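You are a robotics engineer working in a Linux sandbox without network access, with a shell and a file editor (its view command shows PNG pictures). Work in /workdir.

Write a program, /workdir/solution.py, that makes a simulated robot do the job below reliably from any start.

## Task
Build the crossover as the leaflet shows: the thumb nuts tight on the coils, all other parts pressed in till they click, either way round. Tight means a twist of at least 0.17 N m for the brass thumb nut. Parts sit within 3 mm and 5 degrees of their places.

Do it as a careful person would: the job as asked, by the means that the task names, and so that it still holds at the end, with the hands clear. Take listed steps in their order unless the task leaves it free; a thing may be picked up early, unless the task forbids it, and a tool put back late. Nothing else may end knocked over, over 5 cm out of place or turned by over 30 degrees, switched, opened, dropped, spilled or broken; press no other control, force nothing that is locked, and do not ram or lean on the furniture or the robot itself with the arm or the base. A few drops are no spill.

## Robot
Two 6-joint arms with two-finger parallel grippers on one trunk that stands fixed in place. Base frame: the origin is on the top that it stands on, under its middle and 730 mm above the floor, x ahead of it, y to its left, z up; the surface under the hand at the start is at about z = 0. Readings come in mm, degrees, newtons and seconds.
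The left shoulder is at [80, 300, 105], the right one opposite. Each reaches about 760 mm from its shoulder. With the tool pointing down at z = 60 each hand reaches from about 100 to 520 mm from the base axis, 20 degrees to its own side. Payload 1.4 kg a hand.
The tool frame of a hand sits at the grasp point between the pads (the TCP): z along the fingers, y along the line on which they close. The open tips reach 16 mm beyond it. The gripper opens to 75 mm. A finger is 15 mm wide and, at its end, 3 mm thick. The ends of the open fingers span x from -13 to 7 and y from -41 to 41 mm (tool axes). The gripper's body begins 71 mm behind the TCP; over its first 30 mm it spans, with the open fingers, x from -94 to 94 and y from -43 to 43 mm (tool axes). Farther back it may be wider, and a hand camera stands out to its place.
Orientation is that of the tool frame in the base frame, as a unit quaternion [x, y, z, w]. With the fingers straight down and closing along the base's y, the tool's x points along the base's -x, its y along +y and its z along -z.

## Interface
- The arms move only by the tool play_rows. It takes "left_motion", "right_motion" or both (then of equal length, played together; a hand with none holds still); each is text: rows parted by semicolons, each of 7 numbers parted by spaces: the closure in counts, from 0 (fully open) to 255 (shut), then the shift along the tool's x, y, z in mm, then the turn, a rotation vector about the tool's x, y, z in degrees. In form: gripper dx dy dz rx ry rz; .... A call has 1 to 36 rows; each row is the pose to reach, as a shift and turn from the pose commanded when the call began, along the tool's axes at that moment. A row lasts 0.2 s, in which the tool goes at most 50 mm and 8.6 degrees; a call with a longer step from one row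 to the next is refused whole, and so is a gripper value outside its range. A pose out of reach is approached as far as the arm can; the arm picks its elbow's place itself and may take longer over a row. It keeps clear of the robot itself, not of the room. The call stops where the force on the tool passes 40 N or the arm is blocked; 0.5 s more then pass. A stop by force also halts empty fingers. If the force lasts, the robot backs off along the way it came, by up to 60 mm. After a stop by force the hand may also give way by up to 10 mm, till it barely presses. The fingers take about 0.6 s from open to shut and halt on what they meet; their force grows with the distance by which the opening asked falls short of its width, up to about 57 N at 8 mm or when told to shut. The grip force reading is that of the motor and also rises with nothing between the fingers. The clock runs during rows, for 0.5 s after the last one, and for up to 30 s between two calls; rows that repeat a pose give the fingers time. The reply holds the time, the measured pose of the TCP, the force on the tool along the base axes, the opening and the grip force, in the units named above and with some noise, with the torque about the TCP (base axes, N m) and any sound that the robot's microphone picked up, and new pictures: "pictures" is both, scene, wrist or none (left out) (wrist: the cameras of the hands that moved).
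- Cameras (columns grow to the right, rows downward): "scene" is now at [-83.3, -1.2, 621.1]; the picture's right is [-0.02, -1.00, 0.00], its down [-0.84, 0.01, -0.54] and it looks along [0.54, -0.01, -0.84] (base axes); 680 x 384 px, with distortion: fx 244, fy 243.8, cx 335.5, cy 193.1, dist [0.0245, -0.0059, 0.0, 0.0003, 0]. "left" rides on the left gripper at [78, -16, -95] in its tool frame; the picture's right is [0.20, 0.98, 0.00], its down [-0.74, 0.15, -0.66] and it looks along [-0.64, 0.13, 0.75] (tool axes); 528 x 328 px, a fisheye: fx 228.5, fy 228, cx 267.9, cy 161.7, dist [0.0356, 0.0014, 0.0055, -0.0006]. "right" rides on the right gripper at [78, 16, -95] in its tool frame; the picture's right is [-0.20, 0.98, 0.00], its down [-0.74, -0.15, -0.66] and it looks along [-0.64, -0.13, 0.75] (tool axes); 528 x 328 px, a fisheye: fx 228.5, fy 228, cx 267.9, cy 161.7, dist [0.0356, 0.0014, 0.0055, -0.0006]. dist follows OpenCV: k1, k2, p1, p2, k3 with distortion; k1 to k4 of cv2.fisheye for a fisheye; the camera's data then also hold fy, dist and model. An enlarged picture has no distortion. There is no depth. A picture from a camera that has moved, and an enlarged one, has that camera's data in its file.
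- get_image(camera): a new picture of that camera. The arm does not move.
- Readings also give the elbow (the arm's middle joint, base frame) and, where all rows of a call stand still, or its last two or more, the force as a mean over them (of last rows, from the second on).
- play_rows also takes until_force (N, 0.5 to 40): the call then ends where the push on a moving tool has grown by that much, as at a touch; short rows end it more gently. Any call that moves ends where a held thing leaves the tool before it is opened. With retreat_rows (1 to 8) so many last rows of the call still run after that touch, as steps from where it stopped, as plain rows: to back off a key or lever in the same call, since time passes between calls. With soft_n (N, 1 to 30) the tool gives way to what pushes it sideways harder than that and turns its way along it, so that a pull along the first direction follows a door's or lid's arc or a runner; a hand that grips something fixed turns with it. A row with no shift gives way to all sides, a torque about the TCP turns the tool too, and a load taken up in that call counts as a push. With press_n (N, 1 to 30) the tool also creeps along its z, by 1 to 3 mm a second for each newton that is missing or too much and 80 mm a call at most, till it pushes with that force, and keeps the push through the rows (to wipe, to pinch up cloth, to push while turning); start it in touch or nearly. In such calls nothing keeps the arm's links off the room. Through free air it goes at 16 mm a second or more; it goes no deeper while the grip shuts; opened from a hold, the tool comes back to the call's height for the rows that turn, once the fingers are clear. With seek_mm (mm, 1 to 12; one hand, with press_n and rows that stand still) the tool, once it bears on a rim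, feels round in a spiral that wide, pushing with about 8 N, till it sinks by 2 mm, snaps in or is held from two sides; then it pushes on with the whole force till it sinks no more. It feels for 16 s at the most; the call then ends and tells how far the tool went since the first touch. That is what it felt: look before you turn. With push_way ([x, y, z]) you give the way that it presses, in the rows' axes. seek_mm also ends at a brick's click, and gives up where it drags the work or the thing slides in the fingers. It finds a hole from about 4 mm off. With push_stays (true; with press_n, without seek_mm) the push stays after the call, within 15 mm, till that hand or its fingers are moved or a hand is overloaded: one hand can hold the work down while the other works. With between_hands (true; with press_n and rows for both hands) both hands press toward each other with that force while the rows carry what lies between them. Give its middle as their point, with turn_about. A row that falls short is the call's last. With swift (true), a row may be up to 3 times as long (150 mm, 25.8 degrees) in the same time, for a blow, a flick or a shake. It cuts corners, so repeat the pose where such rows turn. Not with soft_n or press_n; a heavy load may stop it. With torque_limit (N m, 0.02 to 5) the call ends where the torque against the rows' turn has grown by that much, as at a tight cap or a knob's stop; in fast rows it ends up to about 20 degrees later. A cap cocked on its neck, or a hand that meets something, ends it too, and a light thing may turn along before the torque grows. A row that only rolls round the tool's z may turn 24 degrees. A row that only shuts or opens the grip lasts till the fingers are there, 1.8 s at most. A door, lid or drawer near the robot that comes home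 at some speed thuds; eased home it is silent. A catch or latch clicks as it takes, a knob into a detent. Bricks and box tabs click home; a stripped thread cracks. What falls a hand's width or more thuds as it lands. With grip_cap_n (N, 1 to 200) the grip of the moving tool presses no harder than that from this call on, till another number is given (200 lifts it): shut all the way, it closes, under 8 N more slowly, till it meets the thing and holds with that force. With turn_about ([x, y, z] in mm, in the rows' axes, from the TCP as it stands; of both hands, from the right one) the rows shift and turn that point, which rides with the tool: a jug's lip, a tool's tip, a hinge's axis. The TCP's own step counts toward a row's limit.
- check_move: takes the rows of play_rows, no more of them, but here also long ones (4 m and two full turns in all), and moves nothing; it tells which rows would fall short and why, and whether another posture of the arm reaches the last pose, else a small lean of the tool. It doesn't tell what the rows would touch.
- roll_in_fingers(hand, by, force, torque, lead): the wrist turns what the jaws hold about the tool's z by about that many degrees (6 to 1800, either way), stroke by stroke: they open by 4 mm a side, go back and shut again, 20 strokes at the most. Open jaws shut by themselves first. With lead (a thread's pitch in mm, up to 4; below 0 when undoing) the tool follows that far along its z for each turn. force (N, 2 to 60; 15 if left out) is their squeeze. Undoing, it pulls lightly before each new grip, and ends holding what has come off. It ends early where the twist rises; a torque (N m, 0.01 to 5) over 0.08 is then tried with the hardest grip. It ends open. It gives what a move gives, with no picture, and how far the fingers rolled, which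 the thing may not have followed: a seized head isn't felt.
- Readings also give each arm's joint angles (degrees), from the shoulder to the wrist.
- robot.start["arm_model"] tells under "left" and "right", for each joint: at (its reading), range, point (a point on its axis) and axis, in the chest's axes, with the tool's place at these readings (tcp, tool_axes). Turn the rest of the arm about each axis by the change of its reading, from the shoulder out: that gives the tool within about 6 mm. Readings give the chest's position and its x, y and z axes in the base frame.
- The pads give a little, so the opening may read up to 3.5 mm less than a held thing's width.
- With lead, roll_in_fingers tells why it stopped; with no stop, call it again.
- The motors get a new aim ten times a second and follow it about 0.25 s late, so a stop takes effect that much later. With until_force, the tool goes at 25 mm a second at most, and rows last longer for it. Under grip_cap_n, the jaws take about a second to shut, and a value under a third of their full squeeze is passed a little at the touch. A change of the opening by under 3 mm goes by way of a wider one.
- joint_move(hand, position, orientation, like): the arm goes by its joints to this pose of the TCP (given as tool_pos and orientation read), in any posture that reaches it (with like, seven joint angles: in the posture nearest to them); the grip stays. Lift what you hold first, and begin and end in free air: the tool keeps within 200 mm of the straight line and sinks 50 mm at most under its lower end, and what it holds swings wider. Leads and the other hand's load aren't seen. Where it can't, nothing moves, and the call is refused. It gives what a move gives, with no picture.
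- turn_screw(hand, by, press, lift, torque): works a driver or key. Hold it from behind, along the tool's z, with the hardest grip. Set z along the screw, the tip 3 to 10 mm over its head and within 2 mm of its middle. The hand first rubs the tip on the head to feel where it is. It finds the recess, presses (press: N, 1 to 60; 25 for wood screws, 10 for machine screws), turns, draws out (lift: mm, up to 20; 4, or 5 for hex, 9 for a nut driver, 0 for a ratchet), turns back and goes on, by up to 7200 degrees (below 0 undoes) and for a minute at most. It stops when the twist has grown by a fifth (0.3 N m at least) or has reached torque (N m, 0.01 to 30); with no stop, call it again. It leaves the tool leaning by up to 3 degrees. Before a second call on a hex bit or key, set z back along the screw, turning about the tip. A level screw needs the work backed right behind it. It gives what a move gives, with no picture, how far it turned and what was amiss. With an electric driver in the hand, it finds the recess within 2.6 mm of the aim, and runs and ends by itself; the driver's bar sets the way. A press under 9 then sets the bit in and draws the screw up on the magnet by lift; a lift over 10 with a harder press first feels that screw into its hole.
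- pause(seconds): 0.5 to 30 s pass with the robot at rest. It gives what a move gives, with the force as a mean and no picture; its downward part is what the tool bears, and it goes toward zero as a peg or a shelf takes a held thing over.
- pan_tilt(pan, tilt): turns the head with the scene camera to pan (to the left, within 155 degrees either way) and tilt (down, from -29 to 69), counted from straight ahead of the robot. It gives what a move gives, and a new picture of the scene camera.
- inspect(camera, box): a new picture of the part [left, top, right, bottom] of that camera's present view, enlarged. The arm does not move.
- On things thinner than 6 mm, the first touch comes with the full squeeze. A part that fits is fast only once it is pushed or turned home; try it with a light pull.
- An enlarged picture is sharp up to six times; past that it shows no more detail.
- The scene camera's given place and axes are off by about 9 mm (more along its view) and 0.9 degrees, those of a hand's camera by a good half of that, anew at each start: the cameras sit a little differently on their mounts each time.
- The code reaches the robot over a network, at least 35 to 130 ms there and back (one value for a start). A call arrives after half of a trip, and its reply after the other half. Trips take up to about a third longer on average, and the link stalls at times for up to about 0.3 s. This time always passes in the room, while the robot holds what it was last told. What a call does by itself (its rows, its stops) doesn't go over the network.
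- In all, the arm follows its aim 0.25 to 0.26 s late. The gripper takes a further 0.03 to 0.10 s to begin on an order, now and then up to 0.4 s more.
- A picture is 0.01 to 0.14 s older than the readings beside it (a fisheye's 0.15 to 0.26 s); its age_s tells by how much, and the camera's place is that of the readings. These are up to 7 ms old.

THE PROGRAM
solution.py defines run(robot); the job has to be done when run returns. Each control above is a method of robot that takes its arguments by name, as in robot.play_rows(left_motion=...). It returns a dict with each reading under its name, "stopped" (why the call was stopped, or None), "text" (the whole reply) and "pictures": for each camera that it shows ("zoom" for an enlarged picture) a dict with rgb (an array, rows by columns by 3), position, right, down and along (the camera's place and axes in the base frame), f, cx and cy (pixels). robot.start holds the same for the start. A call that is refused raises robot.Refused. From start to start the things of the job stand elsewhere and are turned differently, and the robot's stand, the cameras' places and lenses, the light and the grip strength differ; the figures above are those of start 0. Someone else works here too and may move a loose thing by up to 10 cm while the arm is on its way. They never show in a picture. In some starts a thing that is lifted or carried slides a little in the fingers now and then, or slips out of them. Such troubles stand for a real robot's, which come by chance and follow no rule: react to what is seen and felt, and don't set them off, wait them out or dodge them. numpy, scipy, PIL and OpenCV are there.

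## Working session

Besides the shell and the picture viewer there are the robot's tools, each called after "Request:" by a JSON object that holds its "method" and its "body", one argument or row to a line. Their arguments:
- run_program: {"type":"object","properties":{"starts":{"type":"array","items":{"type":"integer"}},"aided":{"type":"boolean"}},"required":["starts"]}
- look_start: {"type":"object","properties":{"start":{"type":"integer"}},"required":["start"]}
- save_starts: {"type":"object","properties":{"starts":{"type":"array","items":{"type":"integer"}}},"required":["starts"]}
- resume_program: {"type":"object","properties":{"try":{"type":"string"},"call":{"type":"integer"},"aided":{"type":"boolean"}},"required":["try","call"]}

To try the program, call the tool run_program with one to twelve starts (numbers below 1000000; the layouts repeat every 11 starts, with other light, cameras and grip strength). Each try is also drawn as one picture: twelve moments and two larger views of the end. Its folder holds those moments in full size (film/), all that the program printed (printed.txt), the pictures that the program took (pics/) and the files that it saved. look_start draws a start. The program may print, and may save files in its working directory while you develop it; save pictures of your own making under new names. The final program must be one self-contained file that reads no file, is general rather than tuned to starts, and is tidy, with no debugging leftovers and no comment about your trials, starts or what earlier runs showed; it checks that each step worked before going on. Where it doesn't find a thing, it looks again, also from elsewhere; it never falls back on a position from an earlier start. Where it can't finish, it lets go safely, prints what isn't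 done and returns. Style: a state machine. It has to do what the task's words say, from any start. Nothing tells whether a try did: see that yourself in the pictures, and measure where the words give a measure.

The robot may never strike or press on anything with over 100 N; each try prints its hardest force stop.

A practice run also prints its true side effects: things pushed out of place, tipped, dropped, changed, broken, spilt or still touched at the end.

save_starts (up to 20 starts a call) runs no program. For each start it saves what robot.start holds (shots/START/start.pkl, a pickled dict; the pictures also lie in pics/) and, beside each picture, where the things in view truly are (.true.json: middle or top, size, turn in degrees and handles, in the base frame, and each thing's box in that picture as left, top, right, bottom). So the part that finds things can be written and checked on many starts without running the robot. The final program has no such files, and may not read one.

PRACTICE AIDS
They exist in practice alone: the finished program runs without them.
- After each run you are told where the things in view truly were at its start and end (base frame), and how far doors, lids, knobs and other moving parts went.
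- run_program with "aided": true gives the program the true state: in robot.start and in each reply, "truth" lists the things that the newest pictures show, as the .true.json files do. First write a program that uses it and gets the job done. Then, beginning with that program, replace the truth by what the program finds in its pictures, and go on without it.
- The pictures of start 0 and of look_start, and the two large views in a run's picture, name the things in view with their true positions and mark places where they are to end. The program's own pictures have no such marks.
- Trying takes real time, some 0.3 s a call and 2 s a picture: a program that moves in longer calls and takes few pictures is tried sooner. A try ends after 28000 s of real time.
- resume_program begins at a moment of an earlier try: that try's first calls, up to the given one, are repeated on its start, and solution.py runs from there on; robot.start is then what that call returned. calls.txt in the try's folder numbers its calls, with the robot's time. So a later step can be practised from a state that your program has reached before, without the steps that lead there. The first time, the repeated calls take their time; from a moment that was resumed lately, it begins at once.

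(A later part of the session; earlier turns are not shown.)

```bash
cd /workdir && cat src/f_room.py src/g_arm.py
```

```text
# ----------------------------------------------------------------------------
# The hand's shape, and the room that there is for it.
# ----------------------------------------------------------------------------

TIP, FULL_OPENING = 16.0, 75.0
FINGER_SECTIONS = np.array([  # z, back x, front x, thickness
    (TIP, -1.4, 2.2, 0.3), (15, -4.7, 7, 2.8), (0, -19.9, 7, 5), (-11, -28.6, 7, 6.4), (-60, -67.5, 7, 23)])
PALM = [box("finger", (77, 200), -80, -57, (-31.5, 0))]


def finger_solids(opening):
    """Both fingers in the tool's frame, from the tips backwards."""
    def corners(section, side):
        z, back, front, thickness = section
        inner = opening / 2 + 0.036 * (TIP - z)
        return [(x, side * y, z) for x, depth in ((back, min(thickness, 2)), (front, thickness))
                for y in (inner, inner + depth)]

    return [Hull("finger", corners(a, side) + corners(b, side))
            for a, b in zip(FINGER_SECTIONS, FINGER_SECTIONS[1:]) for side in (-1, 1)]


def lattice(low, high, spacing):
    """Points that fill a box, its corners included."""
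    ticks = [np.linspace(a, b, int(np.ceil((b - a) / spacing)) + 1) for a, b in zip(low, high)]
    return np.stack(np.meshgrid(*ticks), -1).reshape(-1, len(low))


@functools.cache
def hand_points(opening, camera):
    """Points on the hand and along its camera's line of sight, in the tool's frame."""
    camera, fingers = np.array(camera), []
    for z in (TIP, 14.5, 10, 5, -1, -7, -13, -21, -31, -44, -58):
        back, front, thickness = (np.interp(-z, -FINGER_SECTIONS[:, 0], FINGER_SECTIONS[:, i]) for i in (1, 2, 3))
        outer = opening / 2 + 0.036 * (TIP - z) + thickness
        fingers.append(lattice((back, opening / 2, z), (front, outer, z), 6.5 - 0.16 * z))
    fingers = np.vstack(fingers)
    return np.vstack([fingers, fingers * (1, -1, 1),
                      lattice((-94, -43, -71), (5, 43, -71), 15), lattice((-94, -43, -101), (5, 43, -101), 45),
                      lattice((-80, -35, -220), (-10, 35, -140), 80),
                      lattice(camera + (-12, -16, -26), camera + (22, 16, 8), 17),
                      np.linspace(camera, camera / 5, 10)])


FURNITURE = [box("wood", (600, 300), TABLE_TOP, 92, (-212, 522)),  # a workbench and a case beside the table
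             box("black", (400, 300), TABLE_TOP, 150, (335, -563))]
TRUNK = [Drum("black", 55, 0, 620),  # the mast and the arms' bases, in the robot's base frame
         *(Drum("black", 60, 0, 190, (60, y)) for y in (-300, 300)),
         *(box("black", (90, 200), 0, 22, (60, y)) for y in (-300, 300))]


class Room:
    """A height map of all that the hands must keep clear of."""

    CELL = 2.0
    LOW, HIGH = np.array([-480, -660]), np.array([420, 620])

    def __init__(self, fixed):
        self.fixed = np.full(((self.HIGH - self.LOW) / self.CELL).astype(int), TABLE_TOP, np.float32)
        for body in fixed:
            self._paint(self.fixed, body)
        self.furnish([])

    def _paint(self, heights, body):
        for solid in body.solids:
            cells = np.clip((apply(body.pose, solid.points)[:, :2] - self.LOW) // self.CELL, 0, np.array(heights.shape) - 1)
            cells = lattice(cells.min(0), cells.max(0), 1).round().astype(int)
            points = np.c_[self.LOW + self.CELL * (cells + 0.5), np.zeros(len(cells))]
            eye = points.mean(0) + 5e4 * Z
            rays = unit(points - eye)
            depth = cast([Body([solid], body.pose)], eye, rays)[0]
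            heights[tuple(cells.T)] = np.maximum(heights[tuple(cells.T)], eye[2] + depth * rays[:, 2])

    def furnish(self, parts):
        """Put these parts on the map in place of the earlier ones."""
        heights = self.fixed.copy()
        for part in parts:
            self._paint(heights, part)
        self.maps = [cv2.dilate(heights, cv2.getStructuringElement(cv2.MORPH_ELLIPSE, (size, size))) for size in (3, 9)]

    def clearance(self, poses, points):
        """Least height of a body's points over the map at each pose, with a narrow and a wide berth sideways."""
        to_cells = np.diag([1 / self.CELL, 1 / self.CELL, 1, 1]) @ shift(*-self.LOW)
        points = np.c_[points, np.ones(len(points))].T.astype(np.float32)
        x, y, z = (to_cells @ poses)[:, :3].swapaxes(0, 1).astype(np.float32) @ points
        cells = x.astype(np.int32) * self.fixed.shape[1] + y.astype(np.int32)
        return np.array([(z - heights.take(cells, mode="clip")).min(-1) for heights in self.maps])


# ----------------------------------------------------------------------------
# The arms. Their readings are off by degrees, so each is calibrated against the
# board, and from then on is told where to go in the board's frame.
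# ----------------------------------------------------------------------------

class Trouble(Exception):
    """A step did not work."""


class Calibration:
    """Where the tool truly is for given joint readings.

    The rows of its values are the joints' offsets, their flex under gravity,
    their play under gravity and under friction, and errors of the base and the tool.
    """

    USUAL = np.array([[0] * 6, [0, 0.6, 0.2, 0.4, 0.3, 0], [0, 0, 0, 0.1, 0.2, 0], [0] * 6,
                      [0, 0, 0, 0, -0.5, 0], [-0.85, 0, 0.2, 0, -1.15, 0]])
    SPREADS = np.array([[2.5] * 6, [1.5] * 6, [0.3] * 6, [0.15] * 6,
                        [15, 15, 8, 0.3, 0.3, 1.5], [1, 1, 1, 0.4, 0.4, 0.4]])
    MASS_CENTRE = (-30, 0, -90)

    def __init__(self, kinematics, mount):
        self.kinematics, self.mount = kinematics, mount
        self.base, self.residual = np.eye(4), np.eye(4)
        self.values, self.usual_bend = self.USUAL, np.zeros(6)
        self.samples = []

    def _bend(self, joints, play, values):
        load = -self.kinematics.levers(joints, self.MASS_CENTRE)[..., 2] / 300
        return values[0] + values[1] * load + values[2] * np.tanh(30 * load) + values[3] * play

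    def _model(self, joints, play, values):
        bent = self.kinematics.tool(joints + self._bend(joints, play, values))
        return self.base @ motion(values[4]) @ bent @ motion(values[5])

    def tool(self, joints, play=0.0):
        return self.residual @ self._model(joints, play, self.values)

    def joints(self, tools, play=0.0, rounds=3):
        """The readings at which the tool truly has these poses."""
        base = self.residual @ self.base @ motion(self.values[4])
        bent = self.kinematics.solve(inverse(base) @ tools @ inverse(motion(self.values[5])))
        joints = bent - self.usual_bend
        for _ in range(rounds):
            joints = bent - self._bend(joints, play, self.values)
        return joints

    def add(self, joints, play, camera):
        """Fit the values anew with one more pose of the camera."""
        self.samples.append((joints, play, camera))
        joints, play, cameras = (np.array(column) for column in zip(*self.samples))
        seen = self.mount @ inverse(cameras)

        def misfit(flat):
            values = flat.reshape(6, 6)
            errors = step_of(seen @ self._model(joints, play, values)) / np.repeat((0.6, 0.2), 3)
            return np.r_[errors.ravel(), ((values - self.USUAL) / self.SPREADS).ravel()]

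        fit = least_squares(misfit, self.values.ravel(), x_scale=self.SPREADS.ravel(), loss="soft_l1",
                            f_scale=2.5, max_nfev=10)
        self.values = fit.x.reshape(6, 6)
        self.usual_bend = self._bend(joints, play, self.values).mean(0)
        log('  calib', np.abs(fit.fun[:-36].reshape(-1, 6)).max(0) * np.repeat((0.6, 0.2), 3))  #DEV


class Arm:
    """One arm with its gripper and its camera."""

    PARK = np.array([0, -50, 110, 50, 90, 0.0])
    STIFFNESS = np.array([80, 80, 80, 9, 10, 8.0])  # N m to the radian
    FRICTION = np.array([0.15, 0.15, 0.28, 0.23, 0.15, 0.15])  # degrees by which a joint trails its command
    PLAY = 0.13

    def __init__(self, robot, hand):
        start = robot.start
        self.robot, self.hand = robot, hand
        self.kinematics = Kinematics(start["arm_model"][hand],
                                     pose(np.array(start["chest axes"]).T, start["chest position"]))
        self.lens, self.light = start["pictures"][hand], 0.0
        self.command = self._measured(start)
        self.drawn_mount = inverse(self.command) @ camera_pose(self.lens)
        self.calibration = Calibration(self.kinematics, self.drawn_mount)
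        self.joints = self.aim = self.kinematics.solve(self.command)
        self.play, self.sag = np.zeros((2, 6))
        self.closure, self.parked, self.clicked = 0.0, False, False
        self._note(start)

    def _measured(self, reply):
        return pose(Rotation.from_quat(reply[f"{self.hand}_orientation"]).as_matrix(), reply[f"{self.hand}_tool_pos"])

    def _play_at(self, joints):
        return np.clip(self.play + (joints - self.joints) / self.PLAY, -1, 1)

    def _note(self, reply):
        joints = self.kinematics.solve(self._measured(reply))
        self.play, self.joints = self._play_at(joints), joints
        self.opening = reply[f"{self.hand}_gripper_width"]
        self.moment = np.array(reply[f"{self.hand}_moment"])
        self.stopped = reply.get("stopped")
        self.clicked |= "snap" in str(reply.get("heard"))

    @property
    def tool(self):
        return self.calibration.tool(self.joints, self.play)

    @property
    def goal(self):
        """The pose that it was last sent to."""
        return self.calibration.tool(self.aim, self.play)

    @property
    def camera(self):
        return self.tool @ self.calibration.mount

    def find_mount(self, views):
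        """Place the camera on the hand by the fingers, which alone stay sharp in the mean of its pictures."""
        views = [view for view in views if view.f == views[0].f and (view.middle == views[0].middle).all()]
        grey = np.mean([view.rgb for view in views], axis=0).max(-1)
        tool = pose(DOWN, (0, 0, 100))
        view = View(dict(rgb=np.dstack([grey] * 3), f=views[0].f, cx=views[0].middle[0], cy=views[0].middle[1]),
                    tool @ self.drawn_mount)
        fingers, others = finger_solids(self.opening), [Body(PALM, tool), Body([box("mat", (1e4, 1e4), -1, 0)], np.eye(4))]
        guess = search_pose(view, [tool], fingers, others, 36, 2, 5)
        fit = fit_pose(view, Body(fingers, guess), others, information(6, 0.3), (2, 1.3, 0.8), 4, tool)
        log('  fingers', round(fit.support, 2), step_of(inverse(view.pose) @ fit.pose))  #DEV
        if fit.support > 0.6:
            self.calibration.mount = inverse(fit.pose) @ view.pose
        return fit.support > 0.6

    def points(self, opening):
        return hand_points(round(min(opening, FULL_OPENING)), tuple(self.calibration.mount[:3, 3].round()))

    def margin(self, tools):
        return self.kinematics.margin(self.calibration.joints(tools, rounds=0))

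    def rows(self, path, reach=40.0, swing=8.0):
        """Joint angles along a path, so spaced that no row goes or turns too far."""
        rows = []
        for start, end in zip(path, path[1:]):
            shares = np.linspace(0, 1, 17)
            tools = self.kinematics.tool(start + shares[:, None] * (end - start))
            steps = step_of(inverse(tools[:-1]) @ tools[1:])
            length = np.r_[0, np.cumsum(np.maximum(norm(steps[:, :3]) / reach, norm(steps[:, 3:]) / swing))]
            marks = np.linspace(0, length[-1], max(1, int(np.ceil(length[-1]))) + 1)[1:]
            rows += [start + share * (end - start) for share in np.interp(marks, length, shares)]
        return rows

    def send(self, rows, closures=None, **options):
        """Play rows of commanded joint angles."""
        tools = self.kinematics.tool(np.clip(rows, self.kinematics.low + 0.2, self.kinematics.high - 0.2))
        closures = np.broadcast_to(self.closure if closures is None else closures, len(rows))
        self.parked = False
        for batch in np.array_split(np.arange(len(rows)), -(-len(rows) // 36)):
            table = np.c_[closures[batch], step_of(inverse(self.command) @ tools[batch])]
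            text = ";".join(" ".join(f"{number:.3f}" for number in row) for row in table)
            reply = self.robot.play_rows(**{f"{self.hand}_motion": text}, **options)
            self._note(reply)
            self.closure, self.command = closures[batch[-1]], tools[batch[-1]]
            track(self, reply)  #DEV
            if self.stopped or any("out of reach" in key for key in reply):
                self.command, self.aim = self._measured(reply), self.joints
                self.stopped = self.stopped or "out of reach"
                return

    def follow(self, path, push=0.0, free=True):
        """Go through these joint readings, then push down with so many newtons.

        In free air, a share of what is left of the way is taken as sag and made up for from then on.
        """
        path = np.array(path)
        if np.isnan(path).any():
            raise Trouble("a pose is out of reach")
        path = np.clip(path, self.kinematics.low + 1, self.kinematics.high - 1)
        way = path[-1] - self.joints
        lead = self.sag + np.clip(0.8 * way, -self.FRICTION, self.FRICTION)
        load = np.degrees(-self.kinematics.levers(path[-1], (0, 0, TIP))[:, 2] / 1000 / self.STIFFNESS)
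        forces = np.linspace(0, push, int(np.ceil(push / 3)) + 1)[1:, None]
        rows = self.rows([self.kinematics.solve(self.command), *(path + lead), *(path[-1] + lead + forces * load)])
        self.aim = path[-1]
        self.send(rows + rows[-1:])
        if self.stopped:
            raise Trouble(f"the {self.hand} arm was stopped: {self.stopped}")
        if free and not push:
            gain = np.interp(np.abs(way).max(), (3, 15), (0.4, 0.7))
            self.sag = np.clip(self.sag + gain * np.clip(self.aim - self.joints, -2, 2), -3, 3)

    def glide(self, tool, speed=100.0, **options):
        """Go straight to a pose, at so many mm a second."""
        start = self.goal
        count = int(norm(tool[:3, 3] - start[:3, 3]) / (0.2 * speed)) + 1
        tools = np.array([blend(start, tool, (step + 1) / count) for step in range(count)])
        play = self._play_at(self.calibration.joints(tool, self.play))
        self.follow(self.calibration.joints(tools, play), **options)

    def settle(self, tool, within, speed=100.0):
        """Go to a pose in free air and correct till the readings agree."""
        for _ in range(3):
            self.glide(tool, speed)
            if norm((self.tool - tool)[:3, 3]) < within:
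                break

    def twist(self, path, limit=None):
        """Turn along a path of joint readings: swiftly, or slowly till the twist reaches a limit."""
        rows = path + self.sag
        if limit:
            self.send([*rows, rows[-1]], torque_limit=limit)
        else:
            self.send([*rows[1:-1:2], rows[-1], rows[-1]], swift=True)
        if not self.stopped:
            self.aim = path[-1]

    def unwind(self):
        """Take the command back to where the hand is, so that it does not spring when it lets go."""
        self.follow([self.joints], free=False)

    def travel(self, joints, room, points):
        """Go by the joints, drawing the arm up and in as far as it takes to stay clear."""
        best = None
        for share in (0, 0.08, 0.16, 0.3, 0.5):
            ends = np.array([self.joints, joints])
            drawn = ends + share * (self.PARK - ends) * (0, 1, 1, 0, 0, 0)
            path = np.array([ends[0], *drawn, ends[1]] if share else ends)
            room_left = room.clearance(self.calibration.tool(np.array([ends[0], *self.rows(path, 10, 4)])), points)[1]
            spare = room_left.min() - min(20, room_left[0] - 2, room_left[-1] - 2)
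            if best is None or spare > best[0] + 2:
                best = spare, path
            if spare >= 0:
                break
        log('  travel', self.hand, 'share', share, 'spare', round(best[0], 1))  #DEV
        self.follow(best[1][1:])

    def park(self, room=None):
        """Rest high up, out of the way of the other arm and of the scene camera."""
        if self.parked:
            return
        self.calibration.residual = np.eye(4)
        if room:
            self.travel(self.PARK, room, self.points(self.opening))
        else:
            self.follow([self.PARK])
        self.command = self.kinematics.tool(self.PARK + self.sag)
        self._note(self.robot.joint_move(
            hand=self.hand, position=self.command[:3, 3].tolist(),
            orientation=Rotation.from_matrix(self.command[:3, :3]).as_quat().tolist()))
        self.parked = True

    @staticmethod
    def closure_for(opening):
        return float(np.clip(255 * (1 - opening / FULL_OPENING), 0, 255))

    def grip(self, opening):
        """Open or shut the fingers where they are."""
        self.send([self.kinematics.solve(self.command)], self.closure_for(opening))

    def look(self, point, radius):
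        """An enlarged picture of what lies within a radius of a point."""
        local = apply(inverse(self.camera), point)
        centre = np.array([self.lens["cx"], self.lens["cy"]])
        middle = centre + self.lens["f"] * np.radians(angle_between(local, Z)) * unit(local[:2])
        size = np.array(self.lens["rgb"].shape[1::-1])
        half = np.clip(self.lens["f"] * np.arctan(radius / norm(local)), 44, size.min() / 2)
        middle = np.clip(middle, half, size - half)
        reply = self.robot.inspect(camera=self.hand, box=[int(edge) for edge in (*(middle - half), *(middle + half))])
        return View(reply["pictures"]["zoom"], self.camera, self.light)
```

```bash
cd /workdir && cat src/e_finding.py; cat lg.sh rebuild.py; for r in 032_start29 032_start30 032_start155; do echo == $r; grep -cE 'MISS' runs/$r/log.txt; grep -E 'SLID|TURNED|TROUBLE|END|twist|verify|tight' runs/$r/log.txt | cut -c1-200 | head -40; done
```

```text
# ----------------------------------------------------------------------------
# Finding parts: colours tell where to look, outlines what lies there and how.
# ----------------------------------------------------------------------------

class Part(Body):
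    """A part at a pose, with measures of how well a picture bears that out."""

    def __init__(self, kind, matrix, score=0.0, support=0.0, colour=0.0):
        super().__init__(kind.solids, matrix)
        self.kind, self.score = kind, score
        self.quality = support + 0.5 * colour if support > 0.3 and colour > 0.1 else 0.0
        self.support, self.colour = support, colour  #DEV

    @property
    def position(self):
        return self.pose[:3, 3]


def likelihoods(colours):
    """How likely each material is to show each of these colours, anywhere between shade and glare."""
    shade, plain, glare = SHADES.swapaxes(0, 1)
    looks = np.concatenate([np.linspace(shade, plain, 5), np.linspace(plain, glare, 5)[1:]])
    total = np.zeros((len(colours), len(MATERIALS)))
    for look in looks:
        paling = look * (0, 0.14, 0.14)
        spreads = np.c_[np.full(len(look), 0.2), np.where(MIRRORS, 0.24, 0.13), 0.05 + 0.04 * norm(look[:, 1:])]
        spreads = spreads[:, :, None] ** 2 * np.eye(3) + paling[:, :, None] * paling[:, None]
        roots = np.linalg.cholesky(np.linalg.inv(spreads))
        gaps = (colours - look[:, None]) @ roots.astype(np.float32)
        total += np.exp(-0.5 * np.einsum("mni,mni->nm", gaps, gaps)) / np.sqrt(np.linalg.det(2 * np.pi * spreads))
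    return total / len(looks)


def backdrop(colours, mask, usual, spread):
    """The colour that prevails among the masked cells round each cell of a picture."""
    weights = mask.astype(np.float32)
    for _ in range(4):
        total = cv2.GaussianBlur(np.dstack([colours * weights[..., None], weights]), (0, 0), spread)
        local = (total[..., :3] + 1e-3 * usual) / (total[..., 3:] + 1e-3)
        weights = mask / (1 + ((colours - local) ** 2).sum(-1) / 0.15 ** 2) ** 2
    return local


def near(view, bodies, point, radius):
    """The bodies, cut down to the solids that can show around a point."""
    way = unit(point - view.eye)
    spread = radius / norm(point - view.eye)
    chosen = []
    for body in bodies:
        ways = apply(body.pose, [solid.centre for solid in body.solids]) - view.eye
        bounds = np.array([solid.bound for solid in body.solids])
        keep = norm(np.cross(ways, way)) < bounds + spread * (norm(ways) + bounds)
        if keep.any():
            chosen.append(Body(list(itertools.compress(body.solids, keep)), body.pose))
    return chosen


class Finder:
    """Looks for loose parts in one view, given the bodies that are known to be there.

    slack is how far the ground may lie above or below its expected height.
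    doubt tells for a part what speaks against it besides the picture.
    """

    def __init__(self, view, known, around, slack, doubt=lambda part: 0.0):
        self.view, self.known, self.slack, self.doubt = view, list(known), slack, doubt
        self.cell = 2.0 * view.scale(around)
        self.grid = pixel_grid((0, 0), view.size, self.cell)
        rays = view.rays(self.grid).reshape(-1, 3)
        expected = cast(self.known, view.eye, rays)[2]
        colours = view.sample(self.grid, 0.3 * self.cell)
        for material in map(MATERIALS.index, ("mat", "wood", "board")):
            mask = (expected == material).reshape(self.grid.shape[:2])
            view.backdrops[material] = backdrop(colours, mask, COLOURS[material], 11)
        likeness, ground = self.weigh(colours.reshape(-1, 3), self.grid.reshape(-1, 2), expected)
        likeness[:, :MATERIALS.index("brass")] = 0
        likeness /= (likeness.sum(1) + 2 * ground)[:, None]
        likeness[np.arange(len(expected)), expected] = 0
        self.likeness = likeness.reshape(*self.grid.shape[:2], -1).astype(np.float32)

    def weigh(self, colours, pixels, behind):
        """How likely the colours at some pixels are on each material, and on what is known to be there."""
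        materials = likelihoods(colours)
        gaps = (colours - self.view.colours_of(behind, pixels)) / (0.11, 0.06, 0.04)
        plain = 150 * np.exp(-0.5 * (gaps ** 2).sum(1)) * np.isin(behind, list(self.view.backdrops))
        return materials, plain + 0.2 * materials[np.arange(len(behind)), behind] + 0.02

    def spots(self, kind):
        """Points on the table at which the kind's colours gather, the strongest first."""
        size = min(kind.size) / 2.0
        likeness = self.likeness[..., kind.colours].sum(-1)
        heap = cv2.GaussianBlur(likeness, (0, 0), 0.4 * size) - cv2.GaussianBlur(likeness, (0, 0), 0.6 * kind.bound)
        peaks = (heap == ndimage.maximum_filter(heap, int(kind.bound * 0.8) | 1)) & (heap > 0.08)
        rays = self.view.rays(self.grid[peaks][np.argsort(-heap[peaks])])
        rays = rays[rays[:, 2] < -0.15]
        points = self.view.eye + rays * ((MAT_TOP + kind.size[2] / 2 - self.view.eye[2]) / rays[:, 2:])
        return points[((points[:, :2] > WORK_LOW) & (points[:, :2] < WORK_HIGH)).all(1)]

    def find_all(self, kinds, least=0.8):
        """A part for each entry of a list of kinds, as far as they show; the clear cases are settled first."""
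        found = []
        for quality, tries in ((1.0, 1), (least, 8)):
            missing = Counter(kinds) - Counter(part.kind for part in found)
            for kind in sorted(missing, key=lambda kind: -np.prod(kind.size)):
                found += self.find(kind, missing[kind], self.spots(kind)[:missing[kind] + tries], quality)
        return found

    def find(self, kind, count, spots, least):
        """Up to so many parts of a kind."""
        found = []
        for spot in spots:
            if sum(part.quality > 1.1 for part in found) >= count:
                break
            if all(norm((spot - part.position)[:2]) > 0.7 * kind.bound for part in found):
                found += self.best(kind, [spot], least, found)
        found = sorted(found, key=lambda part: -part.quality)[:count]
        for part in found:
            self.claim(part)
        return found

    def best(self, kind, spots, least, taken=()):
        """The best part at any of these spots that is none of the known ones, in a list that may be empty."""
        taken = [*taken, *(body for body in self.known if isinstance(body, Part))]
        parts = [part for part in (self.recognise(kind, spot) for spot in spots)
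                 if part and all(other.distance(part.position) > 2 for other in taken)]
        for part in parts:
            part.quality -= self.doubt(part)
        return sorted((part for part in parts if part.quality > least), key=lambda part: part.score)[-1:]

    def claim(self, part):
        """Count the part as known from now on."""
        self.known.append(part)
        rays = self.view.rays(self.grid).reshape(-1, 3)
        covered = (cast([part], self.view.eye, rays)[1] == 0).reshape(self.grid.shape[:2])
        self.likeness[ndimage.binary_dilation(covered)] = 0

    def recognise(self, kind, spot):
        """The pose that best explains the picture around a spot."""
        view, scale = self.view, self.view.scale(spot)
        others = near(view, self.known, spot, 2 * kind.bound)
        rests = list(kind.rests(20, kind.two_faced))
        rise = uphill(spot, kind.bound + 14)
        if rise.any():
            rests += [spin(*(lean * np.cross(rise, Z))) @ rest
                      for rest in rests if kind.tilt(rest) < 1 for lean in (12, 24)]
        guesses = []
        for rest in rests:
            guess = self.lay(kind, pose(rest[:3, :3], spot), 0)
            edges = visible_edges(view, Body(kind.solids, guess), others, 0.16 * kind.bound * scale)
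            if len(edges.points) >= 10:
                pixels, merit = best_shift(view, edges, 0.36 * kind.bound * scale, 0.07 * kind.bound * scale)
                guesses.append((merit, self.lay(kind, guess, pixels)))
        tried = []
        for _, guess in sorted(guesses, key=lambda guess: -guess[0]):
            ups = [kind.twin(other, guess)[:3, 2] for other in tried]
            if len(tried) < 5 and all(angle_between(up, guess[:3, 2]) > (8 if abs(up[2]) > 0.5 else 50) for up in ups):
                tried.append(guess)
        parts = [part for guess in tried for part in self.refine(kind, guess, others)]
        return max(parts, key=lambda part: part.score * (1.05 if kind.tilt(part.pose) < 30 else 1.0), default=None)

    def lay(self, kind, matrix, pixels):
        """The pose moved by so many pixels and put down on the ground there."""
        leaning = 5 < kind.tilt(matrix) < 45
        for level in LEVELS:
            laid = self.view.slide(matrix, pixels, level + kind.below(matrix))
            lowest = apply(laid, kind.points[(kind.points @ laid[2, :3]).argmin()])
            if ground_level(lowest if leaning else laid[:3, 3]) >= level:
                break
        return laid

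    def settle(self, kind, matrix, others):
        """The pose moved along the line of sight to the nearest touch with the ground."""
        ray = unit(matrix[:3, 3] - self.view.eye)
        moves = np.arange(-20, 20.1, 0.25)
        points = apply(matrix, kind.points) + moves[:, None, None] * ray
        gaps = np.min([body.distance(points).min(1) for body in others], axis=0)
        touches = moves[:-1][(gaps[:-1] > 0) & (gaps[1:] <= 0)]
        return shift(*(ray * min(touches, key=abs, default=0))) @ matrix

    def refine(self, kind, guess, others):
        """Fits of a part as it would lie flat on each level of the ground or, where that is uneven, lean."""
        view, scale = self.view, self.view.scale(guess[:3, 3])
        steps, spacing = np.maximum(scale * np.array([0.9, 0.55, 0.3]), 0.8), 0.08 * kind.bound * scale

        def fit(start, sway, steps):
            prior = information((8, 8, self.slack), (sway, sway, 20))
            return fit_part(view, kind, start, others, prior, steps, spacing)

        parts, flat = [], np.abs(guess[2, :3]).max() > 0.999
        for level in LEVELS if flat else ():
            laid = view.slide(guess, 0, level + kind.below(guess))
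            if level in (ground_level(laid[:3, 3] + 3 * way) for way in (X, -X, Y, -Y)):
                parts.append(self.judge(kind, fit(laid, 0.1, steps), others))
                parts[-1].score *= 1.06
        if not parts or uphill(guess[:3, 3], kind.bound + 3).any() or ground_level(guess[:3, 3]) == BOARD_TOP:
            leaning = self.settle(kind, fit(guess, 8, steps[:2]).pose, others)
            leaning = self.judge(kind, fit(leaning, 8, steps[1:]), others)
            parts += [leaning] if self.propped(leaning) else []
        return parts

    def propped(self, part):
        """Whether there is anything under a part on which it could lean."""
        points = apply(part.pose, 1.1 * part.kind.points)
        levels = {ground_level(point) for point in points}
        return (len(levels) > 1 or (np.abs(points[:, :2]) < np.array(BOARD_SIZE) / 2 + 8).all(1).any()
                or any(other.distance(points).min() < 3 for other in self.known if isinstance(other, Part)))

    def judge(self, kind, fit, others):
        """Weigh the colours that a fitted part covers and the edges that it meets."""
        view, scale = self.view, self.view.scale(fit.pose[:3, 3])
        corners = view.project(apply(fit.pose, kind.points))
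        step = 0.06 * kind.bound * scale
        grid = pixel_grid(corners.min(0), corners.max(0), step).reshape(-1, 2)
        grid = grid[view.inside(grid)]
        rays = view.rays(grid)
        depth, _, material, _ = cast([Body(kind.solids, fit.pose)], view.eye, rays)
        behind, _, ground, _ = cast(others, view.eye, rays)
        seen = (depth < behind + 3) & (material >= 0)
        if np.isin(material[seen], kind.colours).sum() < 20:
            return Part(kind, fit.pose)
        own, other = self.weigh(view.sample(grid[seen][None], 0.3 * step)[0], grid[seen], ground[seen])
        agreement = np.clip(np.log(own[np.arange(len(own)), material[seen]] / other + 1e-9) / 2.5, -1, 1)
        agreement = np.where(view.overexposed(grid[seen]), np.maximum(agreement, 0.2), agreement)
        score = agreement.sum() * (step / scale) ** 2 + 6 * fit.evidence / scale
        return Part(kind, fit.pose, score, fit.support, agreement[np.isin(material[seen], kind.colours)].mean())
#!/bin/bash
# lg.sh run [extra grep -v patterns]
r=$1; shift
sed -n '/\[choose\]/,$p' /workdir/runs/$r/log.txt | grep -v -e travel -e register -e found -e overview -e "^\[" -e "  near" -e "  held" -e "stroke True" -e "  carry [0-9]" "$@" | sed -e 's/  */ /g' | cut -c1-170
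from kidx import *
import lib2
lib2.log=lambda *a:None; lib2.keep=lambda *a:None
class FR:
    def __init__(s,K): s.start=pickle.load(open(f'/workdir/shots/{K%11}/start.pkl','rb')); s.Refused=KeyError
def rebuild(run,n,leaf=(205,0)):
    K=int(run.split('start')[1]); job=Job(FR(K)); C=pickle.load(open(f'/workdir/runs/{run}/calib.pkl','rb'))
    for a,(h,s,v,b,m) in zip(job.arms,C):
        c=a.calibration; c.samples,c.values,c.base,c.mount=s,v,b,m; J,P,_=map(np.array,zip(*s)); c.usual_bend=c._bend(J,P,v).mean(0); a.joints=a.PARK.copy(); a.parked=True
    L=[l for l in open(f'/workdir/runs/{run}/log.txt') if 'leaflet' in l][0]; st=np.array(L[L.index('[')+1:L.index(']')].split(),float)
    job.fixed.append(Body(LEAFLET,motion(st))); job.furniture=[Body(FURNITURE,np.eye(4)),Body(TRUNK,C[0][3])]; job.room=Room(job.fixed+job.furniture); job.planner=Planner(job.arms,job.room)
    d=load_k(run,n); job.loose=[Part(KN[k],p) for k,p in d['parts']]; job.room.furnish(job.loose); job.held=d['held']
    return job,d
== 032_start29
2
[tighten] t=244 real=475 call=133
  stroke 5.84 twist -0.02 at [1.06 1.28 5.04] 23.5
  stroke 5.19 twist 0.06 at [0.61 1.42 3.61] 23.2
  stroke 4.54 twist 0.04 at [0.4  1.15 2.02] 23.7
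  stroke 3.9 twist 0.06 at [1.11 1.26 1.83] 23.9
  stroke 3.25 twist -0.03 at [0.19 1.02 1.31] 23.6
  stroke 2.61 twist 0.03 at [0.34 0.67 1.48] 23.6
  stroke 1.96 twist 0.04 at [ 0.54  0.84 -0.27] 23.7
  stroke 1.31 twist 0.0 at [ 1.08  1.28 -0.16] 24.2
  stroke 0.67 twist 0.01 at [ 1.09  0.85 -0.82] 23.5
[tighten] t=392 real=790 call=204
  stroke 5.72 twist 0.03 at [1.9  0.12 6.76] 23.6
  stroke 5.1 twist 0.02 at [2.09 1.1  1.9 ] 24.1
  stroke 4.47 twist 0.02 at [2.59 1.7  1.79] 23.2
  stroke 3.85 twist -0.01 at [2.05 1.41 0.93] 23.9
  stroke 3.22 twist 0.02 at [2.44 0.95 0.62] 23.3
  stroke 2.6 twist 0.07 at [ 2.39  2.33 -1.43] 24.1
  stroke 1.97 twist 0.0 at [ 2.1   1.23 -1.1 ] 23.3
  stroke 1.35 twist 0.04 at [3.45 1.16 0.09] 24.1
  stroke 0.72 twist -0.01 at [ 2.37  0.89 -2.62] 23.1
[tighten] t=619 real=1262 call=310
  stroke 6.04 twist 0.0 at [ 1.6  -0.42  8.04] 23.8
  stroke 5.52 twist 0.02 at [3.13 1.   6.53] 23.8
  stroke 5.0 twist 0.01 at [2.93 1.3  6.14] 23.2
  stroke 4.48 twist 0.07 at [3.3  1.06 6.23] 23.6
  stroke 3.96 twist 0.01 at [2.9  0.97 5.03] 24.0
  stroke 3.44 twist -0.01 at [1.99 1.14 4.36] 23.7
  stroke 2.92 twist 0.05 at [3.47 1.33 4.23] 23.2
  stroke 2.4 twist -0.03 at [2.26 0.98 3.15] 23.5
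  stroke 1.88 twist 0.04 at [2.6  0.45 3.75] 23.2
  stroke 1.36 twist 0.03 at [ 2.14 -0.22  2.23] 23.8
  stroke 0.83 twist 0.0 at [ 0.96  1.66 -0.91] 23.8
  near ['0.79/31', '0.79/31', '0.91/29'] moved [ 0.11 -0.05  0.01] turned [-0.06  5.64 -0.26] TURNED  #136
  near ['0.72/26', '0.72/26', '0.75/33'] moved [ 1.9   0.48 -3.62] turned [ 0.73 -5.08 -0.44] TURNED  #144
[verify] t=1170 real=2340 call=616
  verify large coil 0.88 0.8
  verify medium coil 0.85 0.8
  verify small coil 0.85 1.4
  verify thumb nut 0.76 1.3
  verify thumb nut 0.77 1.0
== 032_start30
2
[tighten] t=265 real=522 call=143
  stroke 4.77 twist 0.07 at [1.09 0.62 5.18] 24.1
  stroke 4.13 twist 0.03 at [0.22 0.68 2.85] 23.5
  stroke 3.48 twist 0.0 at [-0.03  0.34  1.87] 23.5
  stroke 2.83 twist 0.04 at [0.14 0.21 1.26] 23.8
  stroke 2.19 twist 0.02 at [0.8  0.81 0.55] 24.0
  stroke 1.54 twist -0.02 at [0.51 0.35 0.75] 23.5
  stroke 0.9 twist 0.01 at [ 0.49 -0.2  -0.58] 23.2
  stroke 0.25 twist 0.02 at [ 0.47 -0.19 -0.57] 23.3
  stroke -0.39 twist -0.02 at [ 0.39  0.03 -1.26] 23.9
[tighten] t=416 real=881 call=221
  stroke 5.7 twist 0.01 at [ 0.54 -0.52  6.38] 23.3
  stroke 5.08 twist 0.0 at [2.7  0.88 3.83] 23.9
  stroke 4.45 twist 0.01 at [1.29 0.39 2.53] 23.3
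  stroke 3.83 twist 0.08 at [2.34 2.04 1.68] 23.9
  stroke 3.2 twist 0.03 at [1.94 0.54 1.18] 23.7
  stroke 2.58 twist 0.04 at [2.21 0.38 0.97] 23.9
  stroke 1.95 twist 0.01 at [ 1.9  -0.02  0.39] 23.5
  stroke 1.33 twist 0.0 at [2.89 0.48 0.32] 23.6
  stroke 0.7 twist 0.05 at [ 1.36 -0.33 -1.6 ] 23.7
[tighten] t=566 real=1230 call=298
  stroke 5.65 twist 0.0 at [-2.23 -3.06  7.03] 23.6
  stroke 5.21 twist 0.03 at [-2.69 -3.63  8.34] 23.2
  stroke 4.77 twist -0.01 at [-3.09 -3.12  7.21] 23.1
  stroke 4.34 twist 0.01 at [-2.65 -4.03  6.84] 23.5
  stroke 3.9 twist 0.02 at [-2.94 -4.09  6.55] 23.4
  stroke 3.46 twist 0.05 at [-3.19 -4.04  6.14] 23.5
  stroke 3.02 twist 0.0 at [-2.85 -3.88  5.64] 22.9
  stroke 2.59 twist 0.03 at [-2.68 -3.37  3.53] 23.7
  stroke 2.15 twist 0.02 at [-3.24 -3.62  3.57] 23.7
  stroke 1.71 twist 0.07 at [-3.55 -3.48  3.53] 23.7
  stroke 1.27 twist 0.04 at [-3.15 -3.94  3.64] 22.9
  stroke 0.84 twist -0.02 at [-2.23 -3.18  3.24] 23.2
  stroke 0.4 twist 0.02 at [-2.83 -3.65  2.74] 23.7
  near ['0.70/16', '0.70/16', '0.76/29'] moved [ 1.63  0.37 -2.42] turned [-3.34 -3.08 -1.88] TURNED  #144
[verify] t=1163 real=2429 call=637
  verify large coil 0.92 0.9
  verify medium coil 0.91 0.6
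  verify small coil 0.89 1.1
  verify thumb nut 0.77 1.3
== 032_start155
3
[tighten] t=259 real=510 call=140
  stroke 5.14 twist 0.0 at [-0.52 -0.98  4.37] 23.7
  stroke 4.54 twist 0.02 at [ 0.49 -0.54  3.8 ] 24.0
  stroke 3.93 twist 0.02 at [ 0.65 -0.1   2.45] 23.6
  stroke 3.33 twist 0.07 at [ 1.13 -0.05  2.13] 23.3
  stroke 2.73 twist 0.02 at [0.33 0.15 1.31] 23.9
  stroke 2.12 twist 0.04 at [-0.28 -1.7   0.93] 24.0
  stroke 1.52 twist 0.03 at [ 1.11 -0.11  1.15] 23.8
  stroke 0.91 twist 0.03 at [ 0.17 -0.84 -1.1 ] 23.6
  stroke 0.31 twist 0.05 at [ 0.79 -0.49 -1.22] 23.6
  stroke -0.29 twist 0.13 at [-0.43 -0.67 -1.86] 23.6
[tighten] t=417 real=876 call=220
  stroke 5.15 twist 0.02 at [ 0.05 -0.19  6.01] 23.4
  stroke 4.55 twist 0.06 at [1.29 1.52 3.76] 23.4
  stroke 3.94 twist 0.06 at [ 0.08 -0.78  2.71] 23.4
  stroke 3.34 twist 0.05 at [ 0.6  -0.1   2.48] 23.6
  stroke 2.73 twist 0.04 at [1.39 0.6  0.65] 23.8
  stroke 2.13 twist 0.06 at [ 0.26 -0.09  1.98] 23.6
  stroke 1.53 twist 0.06 at [2.03 1.32 0.83] 23.7
  stroke 0.92 twist 0.02 at [ 0.81  0.49 -0.11] 23.4
  stroke 0.32 twist 0.06 at [ 0.36  0.19 -2.34] 23.4
  stroke -0.29 twist 0.08 at [ 1.02  0.14 -2.35] 24.0
[tighten] t=608 real=1310 call=315
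  stroke 5.41 twist 0.05 at [-1.46 -2.7   4.52] 23.6
  stroke 5.02 twist 0.05 at [-0.97 -2.42  7.42] 23.4
  stroke 4.62 twist 0.02 at [-1.59 -2.6   6.97] 23.5
  stroke 4.23 twist 0.04 at [-1.7  -2.54  5.46] 23.8
  stroke 3.83 twist 0.06 at [-1.63 -2.65  5.37] 23.3
  stroke 3.43 twist 0.05 at [-1.45 -2.99  5.39] 23.4
  stroke 3.04 twist 0.07 at [-1.16 -2.35  5.1 ] 23.9
  stroke 2.64 twist 0.04 at [-1.19 -2.31  4.84] 23.6
  stroke 2.25 twist 0.04 at [-0.9  -1.62  2.92] 23.2
  stroke 1.85 twist 0.05 at [-1.62 -2.76  3.48] 23.5
  stroke 1.46 twist 0.03 at [-1.7  -2.47  3.96] 23.6
  stroke 1.06 twist 0.07 at [-2.   -2.71  1.13] 23.5
  stroke 0.66 twist 0.05 at [-0.95 -1.18  3.21] 23.2
  stroke 0.27 twist 0.05 at [-0.92 -1.76  2.5 ] 23.6
  stroke -0.13 twist 0.04 at [-1.68 -2.16  2.43] 24.0
[verify] t=1196 real=2524 call=668
  verify large coil 0.9 0.1
```

```bash
cd /workdir && for r in 032_start29 032_start30 032_start155; do echo == $r; grep -E 'snug|nut above' runs/$r/log.txt | awk '/snug/{printf "%s ",$3} /nut above/{print "  |",$0}' | cut -c1-220 ; grep -E 'thumb [0-9]|verify ' runs/$r/log.txt | sed 's/  */ /g' | tr '\n' ';' | cut -c1-1500; echo; done
```

```text
== 032_start29
  |   nut above 6.5
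0.0 0.0 0.01 0.09 0.25 0.3 0.42   |   nut above -0.2
  |   nut above 6.3
0.03 -0.03 -0.01 0.01 0.22 0.12 0.19 0.32 0.43   |   nut above 0.2
  |   nut above 6.6
0.02 0.08 0.0 0.04 0.28 0.31 0.36   |   nut above 0.2
 thumb 12 [ 0.52 -1.46 -1.98] True; thumb 12 [ 0.36 0.12 -0.88] True; thumb 12 [ 1.47 0.06 -2.32] True; thumb 12 [ 0.45 0.59 -1.2 ] True; thumb 12 [ 0.07 -0.03 -0.99] True; thumb 12 [-1.54 0.31 -2.19] True; thumb 12 [-1.26 -0.21 -0.4 ] True; thumb 12 [ 0.9 -1.42 -2.47] True; thumb 12 [ 1.33 0.93 -0.13] True; verify large coil 0.88 0.8; verify medium coil 0.85 0.8; verify small coil 0.85 1.4; verify thumb nut 0.76 1.3; verify thumb nut 0.77 1.0; verify thumb nut 0.78 0.3; verify resistor 0.91 0.4; verify resistor 0.9 0.7; verify terminal block 0.87 0.3; verify terminal block 0.91 2.2; verify fuse 0.85 0.8; verify black capacitor 0.86 0.8; verify red capacitor 0.87 2.1; verify blue capacitor 0.93 2.5; verify yellow capacitor 0.86 3.5 #185;

== 032_start30
  |   nut above 5.4
0.08 0.04 0.01 0.05 0.05 0.02 0.02 0.02 -0.02 0.01 0.13 0.28 0.37   |   nut above -0.4
  |   nut above 6.3
0.04 0.08 0.05 0.02 0.25 0.28 0.33   |   nut above 0.3
  |   nut above 6.1
0.12 0.05 -0.02 0.01 0.0 0.02 0.06 0.21 0.2 0.52   |   nut above -0.6
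 thumb 12 [ 1.53 0.06 -1.65] True; thumb 12 [ 1.93 -1.61 1.56] True; thumb 12 [ 1.24 0.22 -1.74] True; thumb 12 [ 2.14 1.02 -2.13] True; thumb 12 [ 0.12 -0.43 -0.45] True; thumb 12 [-0.39 -0.17 -1.17] True; thumb 12 [ 1.59 -1.99 -2.49] True; thumb 12 [ 2.44 -1.56 -2.7 ] True; thumb 12 [-0.69 -0.52 -2.23] True; verify large coil 0.92 0.9; verify medium coil 0.91 0.6; verify small coil 0.89 1.1; verify thumb nut 0.77 1.3; verify thumb nut 0.78 0.9; verify thumb nut 0.79 0.4; verify resistor 0.92 0.6; verify resistor 0.91 0.7; verify terminal block 0.93 2.0; verify terminal block 0.9 0.5; verify fuse 0.85 1.0; verify black capacitor 0.85 0.8; verify red capacitor 0.89 1.7; verify blue capacitor 0.93 1.9; verify yellow capacitor 0.86 2.3 #186;

== 032_start155
  |   nut above 5.7
0.03 -0.01 0.03 -0.03 0.01 0.05 0.06 0.05 0.13 0.15 0.22 0.31 0.34   |   nut above 0.1
  |   nut above 5.8
0.02 -0.01 0.02 0.03 0.02 0.06 0.01 0.07 0.08 0.05 0.31 0.44   |   nut above 0.4
  |   nut above 5.8
0.02 0.03 0.05 0.02 0.06 0.05 0.07 0.04 0.04 0.03 0.18 0.23 0.46   |   nut above -0.4
 thumb 12 [ 0.41 0.77 -2.67] True; thumb 12 [-1.03 0.4 0.17] True; thumb 12 [ 1.45 -0.06 -2.8 ] True; thumb 12 [-0.91 -0.27 -1.4 ] True; thumb 12 [-1.06 -1. -1.9 ] True; thumb 12 [-2.64 -0.23 -2.8 ] True; thumb 12 [-0.88 0.59 -1.31] True; thumb 12 [-0.09 1.21 -2.46] True; thumb 12 [-0.04 1.14 -1.95] True; verify large coil 0.9 0.1; verify medium coil 0.84 0.9; verify small coil 0.84 1.4; verify thumb nut 0.8 1.3; verify thumb nut 0.79 0.7; verify thumb nut 0.81 0.3; verify resistor 0.77 0.3; verify resistor 0.9 0.5; verify terminal block 0.89 0.2; verify terminal block 0.92 1.9; verify fuse 0.88 0.5; verify black capacitor 0.83 0.1; verify red capacitor 0.86 1.6; verify blue capacitor 0.91 1.8; verify yellow capacitor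 0.85 2.5 #187;
```

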